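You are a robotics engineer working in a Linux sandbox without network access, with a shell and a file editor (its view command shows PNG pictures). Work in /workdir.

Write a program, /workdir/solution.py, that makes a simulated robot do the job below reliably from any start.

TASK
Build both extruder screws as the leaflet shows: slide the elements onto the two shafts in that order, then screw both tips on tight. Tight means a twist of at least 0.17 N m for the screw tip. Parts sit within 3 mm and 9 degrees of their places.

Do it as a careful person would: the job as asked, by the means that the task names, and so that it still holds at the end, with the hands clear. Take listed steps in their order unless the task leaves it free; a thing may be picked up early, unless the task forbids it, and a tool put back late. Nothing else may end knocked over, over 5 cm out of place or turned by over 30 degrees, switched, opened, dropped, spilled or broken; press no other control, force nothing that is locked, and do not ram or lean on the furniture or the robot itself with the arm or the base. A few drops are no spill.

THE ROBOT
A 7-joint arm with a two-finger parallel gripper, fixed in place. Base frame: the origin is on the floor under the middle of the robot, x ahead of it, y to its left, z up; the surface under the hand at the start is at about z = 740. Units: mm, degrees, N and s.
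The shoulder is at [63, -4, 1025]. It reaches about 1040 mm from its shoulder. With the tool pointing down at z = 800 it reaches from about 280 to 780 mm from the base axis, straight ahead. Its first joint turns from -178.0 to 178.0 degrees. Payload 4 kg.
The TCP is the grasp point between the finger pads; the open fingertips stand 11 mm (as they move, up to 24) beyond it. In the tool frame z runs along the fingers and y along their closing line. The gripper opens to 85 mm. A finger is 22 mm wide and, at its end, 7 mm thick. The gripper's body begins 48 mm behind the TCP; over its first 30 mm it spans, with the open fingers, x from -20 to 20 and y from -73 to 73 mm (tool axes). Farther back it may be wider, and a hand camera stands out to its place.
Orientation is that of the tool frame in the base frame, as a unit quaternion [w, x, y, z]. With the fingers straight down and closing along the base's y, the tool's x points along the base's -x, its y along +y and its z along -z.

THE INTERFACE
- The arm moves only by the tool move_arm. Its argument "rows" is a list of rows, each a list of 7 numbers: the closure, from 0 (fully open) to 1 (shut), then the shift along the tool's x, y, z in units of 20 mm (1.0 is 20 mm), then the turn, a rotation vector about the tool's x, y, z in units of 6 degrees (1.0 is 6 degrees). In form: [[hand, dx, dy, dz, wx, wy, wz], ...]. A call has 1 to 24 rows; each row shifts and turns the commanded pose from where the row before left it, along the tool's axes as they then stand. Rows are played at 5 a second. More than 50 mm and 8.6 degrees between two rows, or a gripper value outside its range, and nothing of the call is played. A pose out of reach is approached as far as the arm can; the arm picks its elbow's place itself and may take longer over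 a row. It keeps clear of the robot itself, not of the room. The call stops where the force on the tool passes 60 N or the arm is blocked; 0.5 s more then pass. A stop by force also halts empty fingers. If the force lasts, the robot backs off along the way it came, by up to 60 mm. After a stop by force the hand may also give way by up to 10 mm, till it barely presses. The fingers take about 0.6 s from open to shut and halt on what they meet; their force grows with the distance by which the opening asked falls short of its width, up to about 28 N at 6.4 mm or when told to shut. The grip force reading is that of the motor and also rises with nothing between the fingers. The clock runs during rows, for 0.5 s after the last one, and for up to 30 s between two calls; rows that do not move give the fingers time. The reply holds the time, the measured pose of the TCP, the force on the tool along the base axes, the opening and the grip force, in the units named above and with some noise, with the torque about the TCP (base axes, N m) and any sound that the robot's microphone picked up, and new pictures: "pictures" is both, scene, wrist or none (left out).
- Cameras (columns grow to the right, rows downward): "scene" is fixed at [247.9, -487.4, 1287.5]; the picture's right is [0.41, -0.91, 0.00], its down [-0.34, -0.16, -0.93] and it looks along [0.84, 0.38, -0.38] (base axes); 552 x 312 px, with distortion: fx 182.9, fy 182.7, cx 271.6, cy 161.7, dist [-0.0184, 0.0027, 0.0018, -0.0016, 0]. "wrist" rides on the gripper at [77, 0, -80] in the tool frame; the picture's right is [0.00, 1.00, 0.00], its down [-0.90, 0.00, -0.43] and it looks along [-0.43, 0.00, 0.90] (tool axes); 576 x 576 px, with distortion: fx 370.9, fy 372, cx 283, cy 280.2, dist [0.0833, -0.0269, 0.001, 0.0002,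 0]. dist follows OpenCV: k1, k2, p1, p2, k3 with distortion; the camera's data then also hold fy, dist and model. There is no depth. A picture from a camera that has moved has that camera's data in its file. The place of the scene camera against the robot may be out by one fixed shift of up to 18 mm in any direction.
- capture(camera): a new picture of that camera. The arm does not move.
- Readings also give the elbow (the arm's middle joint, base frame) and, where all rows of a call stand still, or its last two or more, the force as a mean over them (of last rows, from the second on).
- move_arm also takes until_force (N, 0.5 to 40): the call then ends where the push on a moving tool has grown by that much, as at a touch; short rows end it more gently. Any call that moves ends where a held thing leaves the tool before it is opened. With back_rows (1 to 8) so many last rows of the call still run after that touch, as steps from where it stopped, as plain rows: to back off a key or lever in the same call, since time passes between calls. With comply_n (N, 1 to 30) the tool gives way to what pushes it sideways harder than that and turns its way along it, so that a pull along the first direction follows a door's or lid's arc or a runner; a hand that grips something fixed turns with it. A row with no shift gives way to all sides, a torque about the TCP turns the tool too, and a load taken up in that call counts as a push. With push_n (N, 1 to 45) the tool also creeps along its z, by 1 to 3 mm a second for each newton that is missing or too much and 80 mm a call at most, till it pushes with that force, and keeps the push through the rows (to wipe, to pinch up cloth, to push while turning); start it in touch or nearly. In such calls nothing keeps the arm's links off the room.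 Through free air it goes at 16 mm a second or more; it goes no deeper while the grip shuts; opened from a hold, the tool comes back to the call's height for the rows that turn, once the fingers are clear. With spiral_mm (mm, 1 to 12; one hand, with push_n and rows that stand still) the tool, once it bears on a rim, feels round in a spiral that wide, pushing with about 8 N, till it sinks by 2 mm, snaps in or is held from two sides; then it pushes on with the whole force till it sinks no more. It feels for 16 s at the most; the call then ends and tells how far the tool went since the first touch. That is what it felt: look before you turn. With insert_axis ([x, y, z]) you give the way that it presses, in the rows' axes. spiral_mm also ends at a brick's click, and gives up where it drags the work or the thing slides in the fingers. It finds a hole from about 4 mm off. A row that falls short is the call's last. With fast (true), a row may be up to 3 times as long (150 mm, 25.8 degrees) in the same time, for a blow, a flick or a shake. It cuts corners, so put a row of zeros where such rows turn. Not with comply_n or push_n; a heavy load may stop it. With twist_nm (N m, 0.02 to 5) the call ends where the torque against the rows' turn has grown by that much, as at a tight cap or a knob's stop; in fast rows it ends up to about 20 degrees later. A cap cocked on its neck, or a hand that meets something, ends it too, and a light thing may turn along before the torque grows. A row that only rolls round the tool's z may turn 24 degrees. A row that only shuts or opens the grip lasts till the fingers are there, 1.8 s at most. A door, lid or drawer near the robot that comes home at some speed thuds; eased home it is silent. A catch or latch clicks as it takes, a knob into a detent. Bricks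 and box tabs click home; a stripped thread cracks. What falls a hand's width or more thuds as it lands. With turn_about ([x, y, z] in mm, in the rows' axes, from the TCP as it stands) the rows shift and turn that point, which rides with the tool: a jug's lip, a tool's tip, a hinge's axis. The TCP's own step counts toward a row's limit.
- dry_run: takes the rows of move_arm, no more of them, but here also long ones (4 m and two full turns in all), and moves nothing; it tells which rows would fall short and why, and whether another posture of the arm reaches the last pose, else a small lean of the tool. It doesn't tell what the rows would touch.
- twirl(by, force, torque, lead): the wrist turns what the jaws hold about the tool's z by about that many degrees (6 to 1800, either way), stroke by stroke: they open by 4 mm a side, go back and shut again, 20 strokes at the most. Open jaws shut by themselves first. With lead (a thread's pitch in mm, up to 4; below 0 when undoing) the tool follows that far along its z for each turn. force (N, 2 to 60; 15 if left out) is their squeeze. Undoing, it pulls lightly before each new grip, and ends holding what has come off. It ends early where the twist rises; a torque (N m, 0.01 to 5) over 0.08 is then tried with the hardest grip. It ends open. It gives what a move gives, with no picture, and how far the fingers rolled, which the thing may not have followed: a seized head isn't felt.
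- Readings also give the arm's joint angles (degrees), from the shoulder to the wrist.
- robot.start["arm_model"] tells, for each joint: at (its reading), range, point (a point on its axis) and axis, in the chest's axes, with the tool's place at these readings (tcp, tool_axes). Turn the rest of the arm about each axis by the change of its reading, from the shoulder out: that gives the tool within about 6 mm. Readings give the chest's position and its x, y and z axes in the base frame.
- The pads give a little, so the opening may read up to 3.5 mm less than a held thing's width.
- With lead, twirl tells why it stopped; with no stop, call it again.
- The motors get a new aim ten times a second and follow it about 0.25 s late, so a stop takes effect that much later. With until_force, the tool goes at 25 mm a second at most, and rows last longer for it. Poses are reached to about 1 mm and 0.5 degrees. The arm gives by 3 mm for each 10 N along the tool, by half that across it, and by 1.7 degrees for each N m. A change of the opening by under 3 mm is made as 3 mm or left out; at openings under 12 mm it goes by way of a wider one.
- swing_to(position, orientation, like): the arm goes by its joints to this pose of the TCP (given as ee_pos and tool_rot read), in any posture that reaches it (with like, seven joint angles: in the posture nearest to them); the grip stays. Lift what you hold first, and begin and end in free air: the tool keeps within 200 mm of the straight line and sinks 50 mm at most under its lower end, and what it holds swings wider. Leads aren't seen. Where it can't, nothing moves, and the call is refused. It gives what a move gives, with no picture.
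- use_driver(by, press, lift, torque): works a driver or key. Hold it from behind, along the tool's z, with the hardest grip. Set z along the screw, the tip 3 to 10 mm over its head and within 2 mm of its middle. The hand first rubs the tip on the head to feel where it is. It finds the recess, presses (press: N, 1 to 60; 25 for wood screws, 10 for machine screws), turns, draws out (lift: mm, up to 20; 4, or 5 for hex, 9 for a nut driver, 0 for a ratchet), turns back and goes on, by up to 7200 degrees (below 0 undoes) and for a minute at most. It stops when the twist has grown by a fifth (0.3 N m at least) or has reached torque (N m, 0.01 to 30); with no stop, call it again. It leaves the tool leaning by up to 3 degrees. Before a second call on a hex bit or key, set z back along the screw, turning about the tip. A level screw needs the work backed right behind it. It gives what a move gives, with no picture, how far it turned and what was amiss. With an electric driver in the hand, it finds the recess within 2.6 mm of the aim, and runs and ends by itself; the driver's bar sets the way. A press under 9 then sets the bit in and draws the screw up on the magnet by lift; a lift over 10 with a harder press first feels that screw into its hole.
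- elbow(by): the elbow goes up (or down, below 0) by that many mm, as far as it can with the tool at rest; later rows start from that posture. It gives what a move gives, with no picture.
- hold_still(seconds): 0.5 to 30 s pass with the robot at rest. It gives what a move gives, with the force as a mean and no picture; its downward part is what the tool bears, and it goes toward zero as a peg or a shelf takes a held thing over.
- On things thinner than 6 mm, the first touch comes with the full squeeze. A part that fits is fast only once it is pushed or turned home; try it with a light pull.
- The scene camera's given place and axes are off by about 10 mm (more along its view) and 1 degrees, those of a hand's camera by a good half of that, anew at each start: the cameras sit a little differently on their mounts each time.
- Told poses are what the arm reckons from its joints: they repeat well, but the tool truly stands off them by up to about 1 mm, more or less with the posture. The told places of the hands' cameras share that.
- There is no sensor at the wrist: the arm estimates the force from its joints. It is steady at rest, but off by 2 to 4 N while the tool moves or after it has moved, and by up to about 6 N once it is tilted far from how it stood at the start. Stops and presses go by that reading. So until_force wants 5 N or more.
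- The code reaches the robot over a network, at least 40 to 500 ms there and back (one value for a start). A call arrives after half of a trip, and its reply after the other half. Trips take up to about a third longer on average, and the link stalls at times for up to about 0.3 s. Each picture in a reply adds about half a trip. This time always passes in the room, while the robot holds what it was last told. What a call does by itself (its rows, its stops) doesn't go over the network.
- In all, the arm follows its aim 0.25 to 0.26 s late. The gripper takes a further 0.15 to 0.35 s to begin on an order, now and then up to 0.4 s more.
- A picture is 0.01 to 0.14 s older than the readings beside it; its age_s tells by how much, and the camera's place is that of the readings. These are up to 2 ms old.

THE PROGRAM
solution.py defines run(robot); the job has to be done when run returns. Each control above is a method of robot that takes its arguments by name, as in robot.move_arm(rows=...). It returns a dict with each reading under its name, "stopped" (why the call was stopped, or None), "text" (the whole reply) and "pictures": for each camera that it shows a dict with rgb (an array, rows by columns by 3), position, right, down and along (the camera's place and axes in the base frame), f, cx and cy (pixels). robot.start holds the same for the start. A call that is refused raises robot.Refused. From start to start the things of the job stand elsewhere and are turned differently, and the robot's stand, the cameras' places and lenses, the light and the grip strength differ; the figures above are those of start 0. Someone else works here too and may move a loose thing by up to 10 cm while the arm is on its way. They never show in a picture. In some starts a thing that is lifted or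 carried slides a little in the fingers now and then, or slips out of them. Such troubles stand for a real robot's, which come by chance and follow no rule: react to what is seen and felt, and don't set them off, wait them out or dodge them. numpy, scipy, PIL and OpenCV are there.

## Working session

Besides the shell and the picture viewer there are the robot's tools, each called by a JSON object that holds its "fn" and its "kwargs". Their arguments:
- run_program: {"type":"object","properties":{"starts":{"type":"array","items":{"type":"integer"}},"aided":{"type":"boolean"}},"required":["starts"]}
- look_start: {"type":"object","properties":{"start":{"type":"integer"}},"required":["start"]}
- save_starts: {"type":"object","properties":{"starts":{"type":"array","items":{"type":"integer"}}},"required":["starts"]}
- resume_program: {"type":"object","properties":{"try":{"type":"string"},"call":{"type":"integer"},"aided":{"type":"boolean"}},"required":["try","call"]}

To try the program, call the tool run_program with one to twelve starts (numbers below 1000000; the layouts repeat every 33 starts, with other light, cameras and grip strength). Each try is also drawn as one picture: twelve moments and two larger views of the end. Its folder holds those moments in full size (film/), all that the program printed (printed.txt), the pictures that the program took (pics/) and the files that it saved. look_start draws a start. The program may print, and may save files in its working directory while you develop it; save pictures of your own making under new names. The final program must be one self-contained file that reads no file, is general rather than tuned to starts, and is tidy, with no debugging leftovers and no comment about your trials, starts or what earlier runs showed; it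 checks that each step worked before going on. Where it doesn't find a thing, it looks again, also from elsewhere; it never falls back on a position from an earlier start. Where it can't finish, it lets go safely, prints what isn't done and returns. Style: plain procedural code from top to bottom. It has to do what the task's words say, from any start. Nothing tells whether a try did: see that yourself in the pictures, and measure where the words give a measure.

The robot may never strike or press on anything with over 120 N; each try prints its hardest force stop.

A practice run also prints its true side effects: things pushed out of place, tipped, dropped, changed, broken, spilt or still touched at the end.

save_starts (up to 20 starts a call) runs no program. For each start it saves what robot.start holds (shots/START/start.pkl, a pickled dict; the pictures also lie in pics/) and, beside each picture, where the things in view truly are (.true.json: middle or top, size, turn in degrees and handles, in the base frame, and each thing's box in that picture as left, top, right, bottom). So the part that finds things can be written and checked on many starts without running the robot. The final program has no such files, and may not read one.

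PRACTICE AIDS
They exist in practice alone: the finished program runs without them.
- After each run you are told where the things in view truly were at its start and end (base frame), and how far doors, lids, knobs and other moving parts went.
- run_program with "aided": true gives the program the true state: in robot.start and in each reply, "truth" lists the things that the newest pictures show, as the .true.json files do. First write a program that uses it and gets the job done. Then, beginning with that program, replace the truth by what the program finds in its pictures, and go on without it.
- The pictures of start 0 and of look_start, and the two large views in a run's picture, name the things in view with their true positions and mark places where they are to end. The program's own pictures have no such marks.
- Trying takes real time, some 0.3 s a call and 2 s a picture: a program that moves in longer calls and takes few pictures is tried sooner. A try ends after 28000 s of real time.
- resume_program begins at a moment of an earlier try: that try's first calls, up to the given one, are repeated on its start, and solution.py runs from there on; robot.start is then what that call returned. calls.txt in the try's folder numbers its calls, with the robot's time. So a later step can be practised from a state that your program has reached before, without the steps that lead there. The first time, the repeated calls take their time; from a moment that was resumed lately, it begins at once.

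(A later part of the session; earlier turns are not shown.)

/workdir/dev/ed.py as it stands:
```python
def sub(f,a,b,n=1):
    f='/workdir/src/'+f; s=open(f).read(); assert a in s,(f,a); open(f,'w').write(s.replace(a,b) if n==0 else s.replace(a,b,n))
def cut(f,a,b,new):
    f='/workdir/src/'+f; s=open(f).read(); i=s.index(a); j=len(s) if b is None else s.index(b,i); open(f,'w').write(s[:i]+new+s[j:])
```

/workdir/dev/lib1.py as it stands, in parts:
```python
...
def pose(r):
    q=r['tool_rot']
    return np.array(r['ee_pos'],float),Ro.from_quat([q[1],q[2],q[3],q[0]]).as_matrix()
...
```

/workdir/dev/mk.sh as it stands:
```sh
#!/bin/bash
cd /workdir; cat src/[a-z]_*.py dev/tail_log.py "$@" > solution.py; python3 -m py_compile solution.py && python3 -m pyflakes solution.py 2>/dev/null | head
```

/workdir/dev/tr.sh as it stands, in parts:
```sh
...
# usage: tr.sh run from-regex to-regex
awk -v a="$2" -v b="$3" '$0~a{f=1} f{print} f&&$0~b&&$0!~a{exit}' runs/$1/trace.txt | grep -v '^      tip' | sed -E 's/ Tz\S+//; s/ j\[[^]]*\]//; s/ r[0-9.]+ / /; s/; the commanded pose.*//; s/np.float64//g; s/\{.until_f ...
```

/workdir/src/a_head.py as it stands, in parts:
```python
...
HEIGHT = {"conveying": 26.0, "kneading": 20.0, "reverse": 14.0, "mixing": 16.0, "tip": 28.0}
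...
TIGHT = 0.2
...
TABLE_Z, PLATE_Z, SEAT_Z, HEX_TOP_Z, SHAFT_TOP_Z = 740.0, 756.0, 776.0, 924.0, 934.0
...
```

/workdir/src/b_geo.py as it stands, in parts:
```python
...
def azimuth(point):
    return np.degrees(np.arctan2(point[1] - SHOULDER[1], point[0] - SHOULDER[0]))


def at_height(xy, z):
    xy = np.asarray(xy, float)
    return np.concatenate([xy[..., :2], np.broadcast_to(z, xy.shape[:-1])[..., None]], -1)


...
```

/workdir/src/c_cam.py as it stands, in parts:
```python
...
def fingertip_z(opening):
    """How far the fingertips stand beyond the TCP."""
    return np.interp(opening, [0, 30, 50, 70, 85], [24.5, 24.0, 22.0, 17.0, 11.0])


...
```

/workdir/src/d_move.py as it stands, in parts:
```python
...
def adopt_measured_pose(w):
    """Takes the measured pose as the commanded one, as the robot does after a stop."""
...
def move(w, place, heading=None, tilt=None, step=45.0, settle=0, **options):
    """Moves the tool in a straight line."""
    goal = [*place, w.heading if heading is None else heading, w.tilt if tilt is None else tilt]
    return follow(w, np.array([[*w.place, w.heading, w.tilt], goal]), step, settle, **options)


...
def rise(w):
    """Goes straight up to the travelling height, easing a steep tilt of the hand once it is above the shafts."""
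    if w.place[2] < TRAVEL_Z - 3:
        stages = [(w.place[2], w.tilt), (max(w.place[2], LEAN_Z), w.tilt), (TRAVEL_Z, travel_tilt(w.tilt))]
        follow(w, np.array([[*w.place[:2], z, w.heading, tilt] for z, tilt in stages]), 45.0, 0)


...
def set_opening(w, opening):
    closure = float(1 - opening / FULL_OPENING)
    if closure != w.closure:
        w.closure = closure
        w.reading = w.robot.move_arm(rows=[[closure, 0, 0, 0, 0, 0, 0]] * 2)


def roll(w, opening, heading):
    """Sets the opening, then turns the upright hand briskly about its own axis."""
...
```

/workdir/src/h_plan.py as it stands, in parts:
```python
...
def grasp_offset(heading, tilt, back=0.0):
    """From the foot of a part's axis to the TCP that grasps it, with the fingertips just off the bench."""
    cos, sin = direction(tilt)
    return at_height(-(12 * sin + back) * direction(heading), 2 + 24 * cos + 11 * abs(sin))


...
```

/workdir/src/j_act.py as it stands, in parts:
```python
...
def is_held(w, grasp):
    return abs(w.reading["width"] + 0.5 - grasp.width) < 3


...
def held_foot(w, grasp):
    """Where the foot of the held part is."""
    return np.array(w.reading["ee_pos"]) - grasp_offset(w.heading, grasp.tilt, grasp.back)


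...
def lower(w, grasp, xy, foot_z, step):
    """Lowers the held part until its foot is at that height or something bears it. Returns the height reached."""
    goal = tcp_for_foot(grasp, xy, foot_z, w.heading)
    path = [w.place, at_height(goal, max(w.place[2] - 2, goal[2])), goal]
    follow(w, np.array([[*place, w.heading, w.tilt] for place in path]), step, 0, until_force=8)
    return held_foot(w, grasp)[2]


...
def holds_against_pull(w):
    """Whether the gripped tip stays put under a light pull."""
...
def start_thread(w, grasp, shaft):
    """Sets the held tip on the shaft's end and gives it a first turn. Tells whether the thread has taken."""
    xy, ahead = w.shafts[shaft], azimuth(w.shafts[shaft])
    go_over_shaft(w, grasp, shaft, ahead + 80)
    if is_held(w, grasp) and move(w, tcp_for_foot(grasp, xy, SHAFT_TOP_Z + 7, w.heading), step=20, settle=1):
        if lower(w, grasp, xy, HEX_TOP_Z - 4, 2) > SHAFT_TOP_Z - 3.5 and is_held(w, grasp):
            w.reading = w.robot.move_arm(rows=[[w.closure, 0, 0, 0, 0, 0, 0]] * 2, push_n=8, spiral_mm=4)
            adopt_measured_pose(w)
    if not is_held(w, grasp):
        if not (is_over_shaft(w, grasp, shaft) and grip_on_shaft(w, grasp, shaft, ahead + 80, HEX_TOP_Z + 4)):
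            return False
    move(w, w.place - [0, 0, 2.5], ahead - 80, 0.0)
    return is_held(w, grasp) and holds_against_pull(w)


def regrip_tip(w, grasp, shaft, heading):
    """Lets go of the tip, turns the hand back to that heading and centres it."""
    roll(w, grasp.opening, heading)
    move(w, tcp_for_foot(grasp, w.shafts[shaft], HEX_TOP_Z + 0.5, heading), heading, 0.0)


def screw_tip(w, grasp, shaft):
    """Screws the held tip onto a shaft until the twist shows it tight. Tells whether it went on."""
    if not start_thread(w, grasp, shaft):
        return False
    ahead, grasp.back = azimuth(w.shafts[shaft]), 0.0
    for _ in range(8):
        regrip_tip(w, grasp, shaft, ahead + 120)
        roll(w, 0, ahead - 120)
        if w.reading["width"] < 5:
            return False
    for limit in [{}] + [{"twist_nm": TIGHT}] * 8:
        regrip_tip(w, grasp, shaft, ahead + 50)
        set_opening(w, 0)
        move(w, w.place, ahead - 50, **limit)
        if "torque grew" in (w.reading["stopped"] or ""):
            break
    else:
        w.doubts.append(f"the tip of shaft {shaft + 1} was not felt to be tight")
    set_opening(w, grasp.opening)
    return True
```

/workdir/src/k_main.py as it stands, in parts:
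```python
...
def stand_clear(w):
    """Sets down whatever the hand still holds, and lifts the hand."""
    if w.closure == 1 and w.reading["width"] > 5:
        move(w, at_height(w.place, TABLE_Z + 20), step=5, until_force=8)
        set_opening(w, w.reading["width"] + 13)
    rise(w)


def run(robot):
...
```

```bash
cd /workdir && cat runs/039_start62/trace.txt | sed -E 's/ j\[[^]]*\]//; s/ r[0-9.]+ / /; s/; the commanded pose.*//; s/np.float64//g; s/ +$//' | tr '\n' ' ' | sed -E 's/ ([0-9]+) +(hold_still )?([a-z_]+<)/\n\1 \3/g' | cut -c1-260; echo; grep -A75 "measure tip.*z96" runs/034_start10/trace.txt | head -100 | sed -E 's/ j\[[^]]*\]//; s/ r[0-9.]+ / /; s/; the commanded pose.*//; s/np.float64//g; s/ +$//' | tr '\n' ' ' | sed -E 's/ ([0-9]+) +(hold_still )?([a-z_]+<)/\n\1 \3/g' | cut -c1-200
```

```text
2  start_thread<screw_tip t808.3 [639.4, -96.0, 953.6] h72 t1 F[-4.9, 0.9, 9.1] Tz0.12 w23.8 g43.7 {'push_n': 8, 'spiral_mm': 4}  ['the tool went since the first touch: [-0.2, -0.1, -1.5]']       tip [(122.0, 943.0)]
3 start_thread<screw_tip t813.4 [640.1, -94.4, 952.8] h-89 t-0 F[-5.4, 1.4, 11.0] Tz0.0 w23.8 g43.9       tip [(-40.0, 942.0)]
4 holds_against_pull<start_thread t814.6 [640.1, -94.4, 952.8] h-89 t-0 F[-5.4, 1.5, 11.1] Tz0.01 w23.8 g43.8 {'seconds': 0.5}       tip [(-40.0, 942.0)]
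5 holds_against_pull<start_thread t816.0 [640.1, -94.4, 952.8] h-89 t-0 F[-3.6, 1.2, 2.5] Tz0.01 w23.8 g43.4       tip [(-40.0, 942.0)]
6 holds_against_pull<start_thread t817.3 [640.1, -94.4, 952.8] h-89 t0 F[-4.2, 0.6, 10.9] Tz0.01 w23.8 g44.0       tip [(-40.0, 942.0)]
7 roll<regrip_tip t822.3 [639.1, -96.8, 943.9] h111 t0 F[-1.2, 0.7, -0.6] Tz-0.07 w36.3 g0.0       tip [(-40.0, 942.0)]
8 regrip_tip<screw_tip t823.2 [640.0, -95.9, 943.8] h111 t-0 F[-1.0, 0.6, -0.7] Tz-0.09 w36.3 g0.0       tip [(-40.0, 942.0)]
9 roll<screw_tip t828.2 [639.5, -95.9, 944.0] h-129 t0 F[-4.6, -0.4, 0.2] Tz0.45 w29.0 g44.2       tip [(-40.0, 942.0)]
10 roll<regrip_tip t833.7 [640.5, -97.0, 943.6] h111 t0 F[-1.1, 0.3, -1.0] Tz0.04 w37.6 g0.0       tip [(-40.0, 942.0)]
11 regrip_tip<screw_tip t834.6 [640.4, -96.7, 943.5] h111 t0 F[-1.2, 0.2, -0.9] Tz0.04 w37.6 g0.1       tip [(-40.0, 942.0)]
12 roll<screw_tip t839.5 [639.4, -95.9, 943.9] h-128 t0 F[-2.7, 0.5, 0.3] Tz0.3 w29.0 g43.9       tip [(-40.0, 942.0)]
13 roll<regrip_tip t844.5 [639.7, -96.3, 943.4] h111 t-0 F[0.5, -1.4, 0.2] Tz-0.07 w37.6 g0.0       tip [(-40.0, 942.0)]
14 regrip_tip<screw_tip t845.4 [639.8, -96.3, 943.6] h111 t0 F[1.0, -1.3, 0.0] Tz-0.03 w37.6 g0.0       tip [(-40.0, 942.0)]
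15 roll<screw_tip t850.4 [639.2, -96.3, 943.9] h-128 t0 F[-2.5, -0.4, 0.5] Tz0.28 w29.0 g43.2       tip [(-40.0, 942.0)]
16 roll<regrip_tip t855.3 [640.3, -96.6, 943.4] h111 t-0 F[-2.0, -0.5, -1.8] Tz0.11 w37.6 g0.1       tip [(-40.0, 942.0)]
17 regrip_tip<screw_tip t856.2 [640.2, -96.4, 943.2] h111 t0 F[-2.0, -0.5, -1.8] Tz0.11 w37.6 g0.0       tip [(-40.0, 942.0)]
18 roll<screw_tip t861.5 [639.3, -96.1, 943.9] h-129 t0 F[-3.4, 0.6, -0.5] Tz0.34 w29.0 g43.8       tip [(-40.0, 942.0)]
19 roll<regrip_tip t866.5 [639.7, -97.0, 942.9] h111 t0 F[-0.7, 0.6, -0.6] Tz-0.07 w37.6 g0.1       tip [(-40.0, 942.0)]
20 regrip_tip<screw_tip t867.4 [639.8, -96.7, 943.1] h111 t0 F[-0.9, 0.8, -0.5] Tz-0.01 w37.6 g0.0       tip [(-40.0, 942.0)]
21 roll<screw_tip t872.4 [639.6, -96.1, 943.8] h-129 t1 F[-3.8, 1.1, 0.3] Tz0.29 w29.0 g43.7       tip [(-40.0, 942.0)]
22 roll<regrip_tip t877.8 [640.3, -96.5, 943.5] h111 t0 F[-0.2, 1.4, 0.1] Tz-0.07 w37.6 g0.1       tip [(-40.0, 942.0)]
23 regrip_tip<screw_tip t878.7 [640.3, -96.5, 943.5] h111 t0 F[-0.6, 1.6, 0.4] Tz-0.07 w37.6 g0.1       tip [(-40.0, 942.0)]
24 roll<screw_tip t883.9 [639.6, -95.7, 944.1] h-128 t1 F[-3.0, 1.1, 0.4] Tz0.5 w29.0 g43.3       tip [(-40.0, 942.0)]
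25 roll<regrip_tip t888.9 [640.0, -96.5, 943.3] h111 t0 F[-1.5, -0.2, 0.7] Tz0.11 w37.6 g0.0       tip [(-40.0, 942.0)]
26 regrip_tip<screw_tip t889.8 [640.0, -96.4, 943.4] h111 t-0 F[-1.6, -0.3, 0.1] Tz0.11 w37.6 g0.1       tip [(-40.0, 942.0)]
27 roll<screw_tip t894.8 [639.6, -96.0, 943.9] h-128 t1 F[-4.8, 1.0, -0.4] Tz0.43 w29.0 g43.3       tip [(-40.0, 942.0)]
28 roll<regrip_tip t900.2 [640.8, -96.7, 943.6] h111 t0 F[0.6, 0.3, -0.6] Tz-0.13 w37.6 g0.0       tip [(-40.0, 942.0)]
29 regrip_tip<screw_tip t901.1 [640.7, -96.5, 942.9] h111 t0 F[0.7, 0.5, -0.4] Tz-0.03 w37.6 g0.1       tip [(-40.0, 942.0)]
30 roll<screw_tip t906.1 [639.6, -95.9, 943.9] h-129 t0 F[-2.5, -0.1, 0.2] Tz0.44 w29.0 g43.7       tip [(-40.0, 942.0)]
31 roll<regrip_tip t909.8 [639.8, -97.3, 943.2] h41 t-1 F[-0.7, -0.5, -0.6] Tz0.01 w37.6 g0.0       tip [(-40.0, 942.0)]
32 regrip_tip<screw_tip t910.7 [640.0, -96.4, 943.4] h41 t-1 F[-0.8, -0.8, -0.4] Tz0.05 w37.6 g0.0       tip [(-40.0, 942.0)]
33 set_opening<screw_tip t912.3 [639.2, -95.9, 943.7] h41 t-1 F[-2.9, 0.9, -0.5] Tz0.08 w28.1 g43.2       tip [(-40.0, 942.0)]
34 screw_tip<_run_code t915.9 [640.5, -95.9, 943.5] h-58 t-0 F[2.5, 2.4, -0.5] Tz0.4 w28.4 g43.6       tip [(-40.0, 942.0)]
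35 roll<regrip_tip t919.0 [639.8, -96.6, 943.7] h41 t-1 F[-0.2, 0.4, -2.1] Tz0.05 w37.3 g0.1       tip [(-40.0, 942.0)]
36 regrip_tip<screw_tip t919.9 [639.8, -96.5, 943.3] h41 t-1 F[-0.1, 0.6, -2.3] Tz0.04 w37.3 g0.0       tip [(-40.0, 942.0)]
37 set_opening<screw_tip t921.4 [639.4, -95.9, 943.7] h41 t-1 F[-2.6, 1.4, -1.5] Tz0.09 w28.4 g44.3       tip [(-40.0, 942.0)]
38 screw_tip<_run_code t922.5 [639.4, -95.8, 943.6] h36 t-1 F[-1.6, 0.4, -0.5] Tz0.11 w28.4 g44.0 {'twist_nm': 0.2} stopped in row 3: the torque grew by the amount asked       tip [(-40.0, 942.0)]
39 set_opening<screw_tip t923.9 [639.4, -95.8, 943.6] h36 t-1 F[-1.0, -0.5, -0.5] Tz0.1 w37.6 g0.1       tip [(-40.0, 942.0)] [([640.0, -95.0, 942.0], -40.0, 0), ([640.0, -5.0, 938.0], -23.0, 0)] cpu 1 real 128 

   # measure tip [623.7  63.2] z966.5 -> [624.6  63.4] yaw0.0 c1.00 s0.00  TRUE [('tip', [624.0, 63.0, 980.0], -78.0, 0)]    # is_upside_down False
303 travel<go_over_shaft t648.4 [538.6, 144.4, 992.7] h97 t0 F[0.0, 0.0, 0.0] Tz-0.07 w23.7 g21.1       tip [(14.0, 980.0)]
304 start_thread<screw_tip t649.8 [540.2, 144.2, 967.0] h97 t-0 F[-0.7, -0.2, -1.2] Tz-0.15 w23.7 g21.8       tip [(14.0, 954.0)]
305 lower<start_thread t652.4 [540.0, 145.0, 955.8] h97 t0 F[-0.3, 0.3, 1.7] Tz-0.09 w23.7 g22.5 {'until_force': 8} stopped in row 9: the force on the tool changed by as much as was asked       tip [(
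306 start_thread<screw_tip t657.6 [539.7, 145.5, 954.9] h-63 t0 F[-0.8, 3.9, 1.7] Tz-0.16 w23.7 g21.8       tip [(-139.0, 942.0)]
307 holds_against_pull<start_thread t658.9 [539.7, 145.5, 954.9] h-63 t0 F[-0.9, 4.0, 1.7] Tz-0.16 w23.7 g21.9 {'seconds': 0.5}       tip [(-139.0, 942.0)]
308 holds_against_pull<start_thread t660.4 [539.7, 145.5, 954.9] h-63 t0 F[1.7, 4.9, -8.1] Tz-0.16 w23.7 g21.9       tip [(-139.0, 942.0)]
309 holds_against_pull<start_thread t661.8 [539.7, 145.5, 954.9] h-63 t0 F[-0.7, 4.1, 2.0] Tz-0.16 w23.7 g21.6       tip [(-139.0, 942.0)]    # start_thread True
310 roll<regrip_tip t667.0 [540.0, 144.3, 953.7] h137 t-0 F[-0.1, 1.7, -0.9] Tz-0.3 w36.8 g0.0       tip [(-139.0, 942.0)]
311 regrip_tip<screw_tip t668.0 [540.0, 144.8, 950.2] h137 t-0 F[0.2, 0.5, 0.6] Tz-0.27 w36.8 g0.0       tip [(-139.0, 942.0)]
312 roll<screw_tip t673.0 [540.1, 145.3, 950.3] h-103 t-0 F[0.0, 1.7, -1.9] Tz-0.17 w23.7 g22.0       tip [(-20.0, 941.0)]
313 roll<regrip_tip t677.8 [540.3, 144.5, 950.7] h137 t0 F[-1.4, 0.2, 0.3] Tz-0.26 w37.2 g0.0       tip [(-20.0, 941.0)]
314 regrip_tip<screw_tip t678.8 [540.1, 144.8, 950.6] h137 t0 F[-1.2, -0.1, 0.4] Tz-0.22 w37.2 g0.2       tip [(-20.0, 941.0)]
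315 roll<screw_tip t683.6 [540.0, 145.6, 950.2] h-103 t-0 F[-1.3, 1.3, -1.5] Tz-0.19 w23.7 g21.8       tip [(97.0, 940.0)]
316 roll<regrip_tip t688.7 [540.2, 145.2, 950.9] h137 t0 F[0.5, 0.2, -1.1] Tz-0.22 w36.8 g0.0       tip [(97.0, 940.0)]
317 regrip_tip<screw_tip t689.8 [540.2, 145.2, 950.9] h137 t0 F[0.5, 0.0, -1.1] Tz-0.2 w36.8 g0.0       tip [(97.0, 940.0)]
318 roll<screw_tip t694.7 [539.7, 144.9, 949.7] h-103 t0 F[0.1, -2.2, 0.8] Tz-0.26 w23.7 g22.2       tip [(-147.0, 940.0)]
319 roll<regrip_tip t699.9 [539.8, 144.7, 950.2] h137 t0 F[-2.3, 0.4, -0.4] Tz-0.19 w36.8 g0.0       tip [(-147.0, 940.0)]
320 regrip_tip<screw_tip t700.9 [539.8, 144.8, 950.5] h137 t0 F[-2.2, 0.3, 0.3] Tz-0.17 w36.8 g0.2       tip [(-147.0, 940.0)]
321 roll<screw_tip t706.6 [539.8, 145.2, 949.9] h-103 t-0 F[-0.4, 1.4, -0.1] Tz-0.17 w23.7 g21.6       tip [(-27.0, 939.0)]
322 roll<regrip_tip t712.1 [540.1, 144.7, 950.5] h137 t-0 F[0.6, -1.7, -1.9] Tz-0.1 w36.8 g0.1       tip [(-27.0, 939.0)]
323 regrip_tip<screw_tip t713.1 [540.0, 144.8, 950.4] h137 t-0 F[0.6, -1.6, -1.9] Tz-0.08 w36.8 g0.1       tip [(-27.0, 939.0)]
324 roll<screw_tip t718.7 [540.1, 145.4, 949.7] h-103 t0 F[-0.1, 2.1, -1.5] Tz-0.12 w23.7 g22.1       tip [(93.0, 938.0)]
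325 roll<regrip_tip t724.0 [540.8, 144.9, 951.3] h137 t0 F[0.1, 0.1, 0.0] Tz-0.14 w36.8 g0.0       tip [(92.0, 938.0)]
326 regrip_tip<screw_tip t725.7 [539.7, 144.6, 950.6] h137 t0 F[-0.8, -0.3, -0.5] Tz-0.19 w36.8 g0.0       tip [(92.0, 938.0)]
327 roll<screw_tip t730.5 [539.9, 145.1, 951.3] h-103 t-0 F[0.1, 0.8, 2.1] Tz-0.05 w23.9 g21.4       tip [(18.0, 938.0)]
328 roll<regrip_tip t735.5 [540.0, 144.6, 950.9] h137 t0 F[-1.0, 0.1, -0.8] Tz-0.07 w37.2 g0.1       tip [(18.0, 938.0)]
329 regrip_tip<screw_tip t736.5 [540.0, 144.5, 950.5] h137 t0 F[-1.4, -0.6, -0.8] Tz-0.1 w37.2 g0.0       tip [(18.0, 938.0)]
330 roll<screw_tip t741.5 [539.9, 145.1, 951.4] h-103 t0 F[-1.9, -0.1, 1.5] Tz-0.1 w23.9 g21.9       tip [(17.0, 938.0)]
331 roll<regrip_tip t746.3 [540.5, 144.3, 950.8] h137 t0 F[-2.6, -0.8, 0.2] Tz-0.17 w37.2 g0.0       tip [(17.0, 938.0)]
332 regrip_tip<screw_tip t747.3 [540.3, 144.4, 950.8] h137 t0 F[-2.7, -0.4, 0.6] Tz-0.18 w37.2 g0.0       tip [(17.0, 938.0)]
333 roll<screw_tip t752.1 [540.0, 145.7, 951.4] h-103 t0 F[-2.9, -0.3, 1.6] Tz-0.22 w23.9 g22.1       tip [(16.0, 938.0)]
334 roll<regrip_tip t756.0 [540.5, 144.5, 950.8] h67 t-0 F[-1.3, 1.4, 0.7] Tz-0.27 w37.2 g0.1       tip [(16.0, 938.0)]
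335 regrip_tip<screw_tip t757.0 [540.1, 144.5, 950.6] h67 t-0 F[-2.2, 0.8, 0.8] Tz-0.27 w37.2 g0.1       tip [(16.0, 938.0)]
336 set_opening<screw_tip t758.6 [539.8, 144.7, 950.7] h67 t-0 F[-2.5, 1.2, 0.8] Tz-0.3 w23.7 g22.0       tip [(16.0, 938.0)]
337 screw_tip<fit_part t762.2 [540.0, 145.2, 950.2] h-33 t-0 F[-1.7, 0.1, -0.6] Tz0.01 w23.7 g22.0       tip [(15.0, 938.0)]
338 roll<regrip_tip t765.3 [540.4, 144.6, 950.9] h67 t-0 F[0.3, -0.2, 1.2] Tz-0.19 w36.8 g0.1       tip [(15.0, 938.0)]
339 regrip_tip<screw_tip t766.4 [540.0, 144.9, 950.6] h67 t-0 F[-0.3, -0.6, 1.1] Tz-0.17 w36.8 g0.1 --    # measure tip [518.4 353.4] z966.7 -> [518.5 353.2] yaw0.0 c1.00 s0.00  TRUE [('tip', [518.0, 
380 travel<go_over_shaft t843.2 [539.5, 54.7, 991.4] h87 t0 F[-0.7, 1.3, 0.1] Tz-0.16 w23.7 g21.8       tip [(-82.0, 978.0)]
381 start_thread<screw_tip t844.7 [540.0, 56.1, 966.4] h87 t-0 F[-1.3, 1.2, -0.1] Tz-0.16 w23.7 g21.8       tip [(-81.0, 953.0)]
382 lower<start_thread t847.4 [539.9, 56.0, 956.2] h86 t0 F[0.1, 0.7, 1.4] Tz-0.16 w23.7 g21.4 {'until_force': 8} stopped in row 10: the force on the tool changed by as much as was asked       tip [(-
383 start_thread<screw_tip t852.6 [540.1, 54.6, 955.4] h-73 t0 F[1.6, -1.3, 1.3] Tz-0.08 w23.7 g21.6       tip [(121.0, 942.0)]
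384 holds_against_pull<start_thread t853.9 [540.1, 54.6, 955.4] h-73 t0 F[1.5, -1.2, 1.4] Tz-0.06 w23.7 g22.0 {'seconds': 0.5}       tip [(121.0, 942.0)]
385 holds_against_pull<start_thread t855.3 [540.1, 54.7, 955.5] h-73 t0 F[1.6, -1.4, -7.0] Tz-0.1 w23.7 g21.4       tip [(121.0, 942.0)]
386 holds_against_pull<start_thread t856.7 [540.1, 54.7, 955.5] h-73 t0 F[-0.5, -1.5, 1.8] Tz-0.09 w23.7 g21.3       tip [(121.0, 942.0)]    # start_thread True
387 roll<regrip_tip t860.8 [539.8, 55.3, 954.6] h127 t0 F[-0.5, 1.0, -0.8] Tz-0.11 w36.8 g0.1       tip [(121.0, 942.0)]
388 regrip_tip<screw_tip t861.9 [539.4, 55.6, 950.5] h127 t-0 F[0.0, 0.7, 1.0] Tz-0.1 w36.8 g0.1       tip [(121.0, 942.0)]
389 roll<screw_tip t866.9 [539.9, 55.0, 949.9] h-114 t0 F[1.0, -4.2, -1.7] Tz-0.08 w23.7 g21.8       tip [(-121.0, 941.0)] 
```

```bash
cd /workdir && cat > dev/e1.py <<'E'
import sys; sys.path.insert(0,'dev')
from ed import *
sub('j_act.py','''push_n=8, spiral_mm=4)
            adopt_measured_pose(w)
''','''push_n=8, spiral_mm=4)
            adopt_measured_pose(w)
            lower(w, grasp, held_foot(w, grasp), HEX_TOP_Z - 4, 2)
''')
cut('j_act.py','def regrip_tip(',None,'''def regrip_tip(w, grasp, shaft, heading):
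    """Lets go of the tip, turns the hand back to that heading and centres it."""
    roll(w, grasp.opening, heading)
    if np.linalg.norm(w.place - w.reading["ee_pos"]) > 2.5:
        adopt_measured_pose(w)
    move(w, at_height(w.shafts[shaft], HEX_TOP_Z + 0.5) + grasp_offset(heading, 0.0), heading, 0.0)


def turn_tip(w, grasp, shaft):
    """Turns a tip down its thread, stroke by stroke, and tightens it. Tells whether the twist showed it tight."""
    ahead = azimuth(w.shafts[shaft])
    for _ in range(8):
        regrip_tip(w, grasp, shaft, ahead + 120)
        roll(w, 0, ahead - 120)
        if not is_held(w, grasp):
            return False
    for limit in [{}] + [{"twist_nm": TIGHT}] * 8:
        regrip_tip(w, grasp, shaft, ahead + 50)
        set_opening(w, 0)
        move(w, w.place, ahead - 50, **limit)
        if "torque grew" in (w.reading["stopped"] or ""):
            return True
    return False


def feel_top(w, grasp, shaft):
    """Lets go, and feels with shut fingers for the height of a shaft's top."""
    set_opening(w, grasp.opening)
    rise(w)
    set_opening(w, 0)
    move(w, at_height(w.shafts[shaft], SHAFT_TOP_Z + fingertip_z(0) + 5), step=2, until_force=8)
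    top = w.reading["ee_pos"][2] - fingertip_z(0)
    rise(w)
    return top


def screw_tip(w, grasp, shaft):
    """Screws the held tip onto a shaft until it is tight and sits on the elements. Tells whether it went on."""
    if not start_thread(w, grasp, shaft):
        return False
    for _ in range(3):
        tight = turn_tip(w, grasp, shaft)
        proud = feel_top(w, grasp, shaft) - HEX_TOP_Z - HEIGHT["tip"]
        if proud < -8:
            return False
        if tight and proud < 2:
            return True
    w.doubts.append(f"the tip of shaft {shaft + 1} was not felt to be tight and home")
    return True


''')
sub('k_main.py','''        set_opening(w, w.reading["width"] + 13)
    rise(w)
''','''        set_opening(w, w.reading["width"] + 13)
    rise(w)
    move(w, w.place + [0, 0, 60], settle=1)
''')
E
python3 dev/e1.py; echo "spy_on('feel_top',lambda a,r:'%.1f'%r)
spy_on('turn_tip',lambda a,r:r)" >> dev/tail_log.py
cat > dev/e_res.py <<'E'

def start_thread(w,grasp,shaft):
    ahead=azimuth(w.shafts[shaft])
    w.reading = w.robot.move_arm(rows=[[w.closure, 0, 0, 0, 0, 0, 0]] * 2, push_n=8, spiral_mm=4)
    adopt_measured_pose(w)
    lower(w, grasp, held_foot(w, grasp), HEX_TOP_Z - 4, 2)
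    move(w, w.place - [0, 0, 2.5], ahead - 80, 0.0)
    return is_held(w, grasp) and holds_against_pull(w)
def _run(robot):
    r=robot.start
    w=SimpleNamespace(robot=robot,reading=r,closure=1.0,doubts=[],shafts=np.array([[0,0],[640.2,-95.6]]))
    adopt_measured_pose(w)
    robot.capture(camera='wrist')
    g=SimpleNamespace(kind='tip',tilt=0.0,back=0.0,width=24.0,opening=37.0)
    print(screw_tip(w,g,1),w.doubts)
    stand_clear(w)
    robot.capture(camera='wrist')
    TR.write('%s\n'%[(t['centre'],t['yaw'],t['tilt']) for t in robot.truth if t['name']=='screw tip'])
E
tail -c 300 dev/tail_log.py; dev/mk.sh dev/e_res.py
```

```text
axis,[(KIND[t['name']],t['centre'],t['tilt']) for t in a[1].truth or [] if t['name'] in KIND and np.linalg.norm(t['centre'][:2]-a[2].xy)<25 and t['centre'][2]<790]))
spy_on('shows_again',lambda a,r:'%s %s'%(r,np.round(a[2].xy)))
spy_on('feel_top',lambda a,r:'%.1f'%r)
spy_on('turn_tip',lambda a,r:r)
```

{"fn": "resume_program", "kwargs": {"try": "037_start62", "call": 359, "aided": true}}

```text
start 62: the program ran to its end; ended at 935 s after 46 calls; force stops 0; side effects: none; picture: runs/040_start62/film.png
truly, at the start (base frame, mm): conveying element middle [661.0, 138.0, 753.0], turned 17.0 degrees; kneading block middle [767.0, -108.0, 750.0], turned 88.0 degrees; reverse element middle [649.0, 255.0, 747.0], turned -126.0 degrees; conveying element middle [475.0, 36.0, 753.0], turned 3.0 degrees; mixing element middle [743.0, -53.0, 748.0], turned 151.0 degrees; kneading block middle [811.0, 176.0, 750.0], turned 159.0 degrees; conveying element middle [420.0, 150.0, 753.0], turned -56.0 degrees; conveying element middle [516.0, -283.0, 753.0], turned -131.0 degrees; kneading block middle [589.0,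 -295.0, 750.0], turned -139.0 degrees; reverse element middle [624.0, 89.0, 747.0], turned 179.0 degrees; conveying element middle [679.0, -209.0, 753.0], turned -109.0 degrees; mixing element middle [671.0, -303.0, 748.0], turned 105.0 degrees; kneading block middle [504.0, -104.0, 750.0], turned -36.0 degrees; conveying element middle [553.0, 2.0, 753.0], turned -122.0 degrees; screw tip middle [479.0, 93.0, 754.0], turned 67.0 degrees; screw tip middle [554.0, -175.0, 754.0], turned -72.0 degrees
truly, at the end (base frame, mm): conveying element middle [640.0, -5.0, 789.0], turned -92.0 degrees; kneading block middle [640.0, -5.0, 812.0], turned 88.0 degrees; reverse element middle [640.0, -5.0, 829.0], turned 86.0 degrees; conveying element middle [640.0, -95.0, 849.0], turned -93.0 degrees; mixing element middle [640.0, -95.0, 870.0], turned -152.0 degrees; kneading block middle [640.0, -95.0, 888.0], turned 86.0 degrees; conveying element middle [640.0, -5.0, 911.0], turned -95.0 degrees; conveying element middle [640.0, -95.0, 789.0], turned -91.0 degrees; kneading block middle [640.0, -95.0, 812.0], turned -91.0 degrees; reverse element middle [640.0, -95.0, 829.0], turned -92.0 degrees; conveying element middle [640.0, -5.0, 849.0], turned 87.0 degrees; mixing element middle [640.0, -5.0, 870.0], turned 26.0 degrees; kneading block middle [640.0, -5.0, 888.0], turned 85.0 degrees; conveying element middle [640.0, -95.0, 911.0], turned -95.0 degrees; screw tip middle [640.0, -95.0, 938.0], turned 107.0 degrees; screw tip middle [640.0, -5.0, 938.0], turned -23.0 degrees
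True []
```

```bash
cd /workdir && cat > dev/tt.sh <<'E'
#!/bin/bash
sed -E 's/ j\[[^]]*\]//; s/ r[0-9.]+ / /; s/; the commanded pose.*//; s/np.float64//g; s/ +$//' | tr '\n' ' ' | sed -E 's/ ([0-9]+) +(hold_still )?([a-z_]+<)/\n\1 \3/g' | cut -c1-${1:-220}
E
chmod +x dev/tt.sh; cat runs/040_start62/trace.txt | dev/tt.sh | (head -9; echo ...; tail -17)
```

```text
2  start_thread<screw_tip t808.3 [639.2, -96.0, 953.7] h72 t0 F[2.7, -0.2, 9.1] Tz-0.07 w23.8 g43.7 {'push_n': 8, 'spiral_mm': 4}  ['the tool went since the first touch: [-0.4, -0.1, -1.3]']       tip [(123.0, 943.0)]
3 lower<start_thread t810.0 [639.4, -96.0, 953.7] h72 t1 F[-1.9, 0.6, 0.7] Tz0.0 w23.8 g44.1 {'until_force': 8} stopped in row 4: the force on the tool changed by as much as was asked       tip [(123.0, 943.0)]
4 start_thread<screw_tip t815.1 [640.0, -94.4, 953.0] h-89 t0 F[-1.6, 2.8, 0.5] Tz0.06 w23.8 g43.8       tip [(-40.0, 942.0)]
5 holds_against_pull<start_thread t816.3 [640.1, -94.5, 953.0] h-89 t0 F[-1.3, 2.7, 0.6] Tz0.08 w23.8 g43.5 {'seconds': 0.5}       tip [(-40.0, 942.0)]
6 holds_against_pull<start_thread t817.6 [640.1, -94.5, 953.0] h-89 t0 F[0.4, 2.4, -7.7] Tz0.05 w23.8 g44.2       tip [(-40.0, 942.0)]
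7 holds_against_pull<start_thread t818.9 [640.1, -94.5, 953.0] h-89 t0 F[-1.7, 2.8, 0.9] Tz0.07 w23.8 g43.9       tip [(-40.0, 942.0)]
8 roll<regrip_tip t823.9 [639.9, -95.7, 950.8] h111 t0 F[-0.8, -0.2, -0.5] Tz-0.06 w37.0 g0.0
9 regrip_tip<turn_tip t824.8 [640.4, -95.4, 950.7] h111 t0 F[-1.6, 0.5, -0.3] Tz-0.07 w37.0 g0.1       tip [(-40.0, 942.0)]
10 roll<turn_tip t829.8 [640.1, -94.8, 949.4] h-130 t-0 F[-4.4, 0.8, -1.7] Tz0.01 w24.1 g43.8       tip [(80.0, 941.0)]
...
```

```bash
cd /workdir && cat runs/040_start62/trace.txt | dev/tt.sh | tail -17
```

```text
29 roll<regrip_tip t902.4 [640.4, -95.9, 950.3] h111 t0 F[-0.1, 0.8, -0.9] Tz-0.06 w37.0 g0.0
30 regrip_tip<turn_tip t903.3 [640.5, -95.7, 950.0] h111 t0 F[-0.9, 0.9, -0.9] Tz0.05 w37.0 g0.0       tip [(109.0, 938.0)]
31 roll<turn_tip t908.5 [640.3, -94.8, 951.0] h-129 t-0 F[-4.2, 1.5, -0.3] Tz0.26 w24.1 g44.1       tip [(108.0, 938.0)]
32 roll<regrip_tip t912.5 [640.8, -95.5, 950.1] h41 t0 F[-1.2, -0.8, -1.2] Tz0.04 w37.0 g0.1
33 regrip_tip<turn_tip t913.4 [640.5, -95.2, 950.6] h41 t0 F[-1.3, -0.5, -1.0] Tz0.0 w37.0 g0.0       tip [(108.0, 938.0)]
34 set_opening<turn_tip t915.1 [640.2, -94.9, 950.7] h41 t-0 F[-1.9, 1.1, -1.2] Tz-0.07 w23.8 g43.6       tip [(108.0, 938.0)]
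35 turn_tip<screw_tip t918.6 [640.3, -95.8, 950.2] h-59 t-0 F[-1.0, 0.5, -0.7] Tz0.24 w23.8 g43.9       tip [(107.0, 938.0)]
36 roll<regrip_tip t921.8 [640.7, -95.8, 950.6] h41 t-0 F[0.1, 0.8, 0.5] Tz-0.06 w37.6 g0.2
37 regrip_tip<turn_tip t922.7 [640.6, -95.8, 950.5] h41 t-0 F[-0.1, 0.8, 0.4] Tz-0.06 w37.6 g0.1       tip [(107.0, 938.0)]
38 set_opening<turn_tip t924.2 [640.2, -95.1, 950.8] h41 t-0 F[-1.8, 3.2, 0.1] Tz-0.12 w23.8 g43.4       tip [(107.0, 938.0)]
39 turn_tip<screw_tip t925.4 [640.7, -94.9, 950.6] h31 t-0 F[0.8, 3.2, 0.2] Tz-0.33 w23.8 g43.6 {'twist_nm': 0.2} stopped in row 3: the torque grew by the amount asked       tip [(107.0, 938.0)]    # turn_tip True
40 set_opening<feel_top t926.7 [640.6, -95.0, 950.6] h31 t-0 F[-0.5, 1.1, -0.3] Tz-0.06 w37.6 g0.1       tip [(107.0, 938.0)]
41 rise<feel_top t927.6 [639.7, -94.9, 992.6] h31 t-0 F[-1.1, 0.4, -1.8] Tz-0.13 w37.6 g0.2       tip []
42 set_opening<feel_top t929.3 [640.0, -94.6, 992.3] h31 t-0 F[-1.0, 0.7, -1.5] Tz-0.08 w0.0 g34.9       tip []
43 feel_top<screw_tip t932.5 [639.4, -95.7, 975.6] h31 t-0 F[-0.3, 0.0, 0.7] Tz0.08 w0.0 g33.6 {'until_force': 8} stopped in row 12: the force on the tool changed by as much as was asked       tip [(107.0, 938.0)]
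44 rise<feel_top t933.4 [639.3, -95.7, 991.5] h31 t-0 F[-0.4, -0.4, 0.2] Tz-0.06 w0.0 g35.3       tip []    # feel_top 951.1
45 stand_clear<_run_code t934.7 [639.3, -95.6, 1051.7] h31 t0 F[-0.5, 1.0, -0.7] Tz-0.11 w0.0 g34.8 [([640.0, -95.0, 938.0], 107.0, 0), ([640.0, -5.0, 938.0], -23.0, 0)] cpu 1 real 154 
```

```bash
cd /workdir && dev/mk.sh; cat dev/post.py | head -60
```

```text
import sys,re,glob,numpy as np
for r in sum([sorted(glob.glob(a)) for a in sys.argv[1:]],[]):
    L=[l for l in open(r+'/trace.txt') if ' j[' in l]; J=np.array([eval(re.search(r' j(\[.*?\])',l).group(1)) for l in L])
    print(r[5:],'j2max',J[:,1].max(),'|j3|',np.abs(J[:,2]).max(),'|j5|',np.abs(J[:,4]).max(),'j6',J[:,5].min(),J[:,5].max(),'|j7|',np.abs(J[:,6]).max(),'unreach',sum('out of reach' in l for l in L),'blocked',sum('blocked' in l for l in L),'thud',sum('thud' in l for l in L))
    if J[:,5].min()<0:
        i=np.argmax(J[:,5]<0)
        for l in L[i-1:i+1]: print('    ',re.sub(r' F\[.*? g\S+','',l)[:150].rstrip())
```

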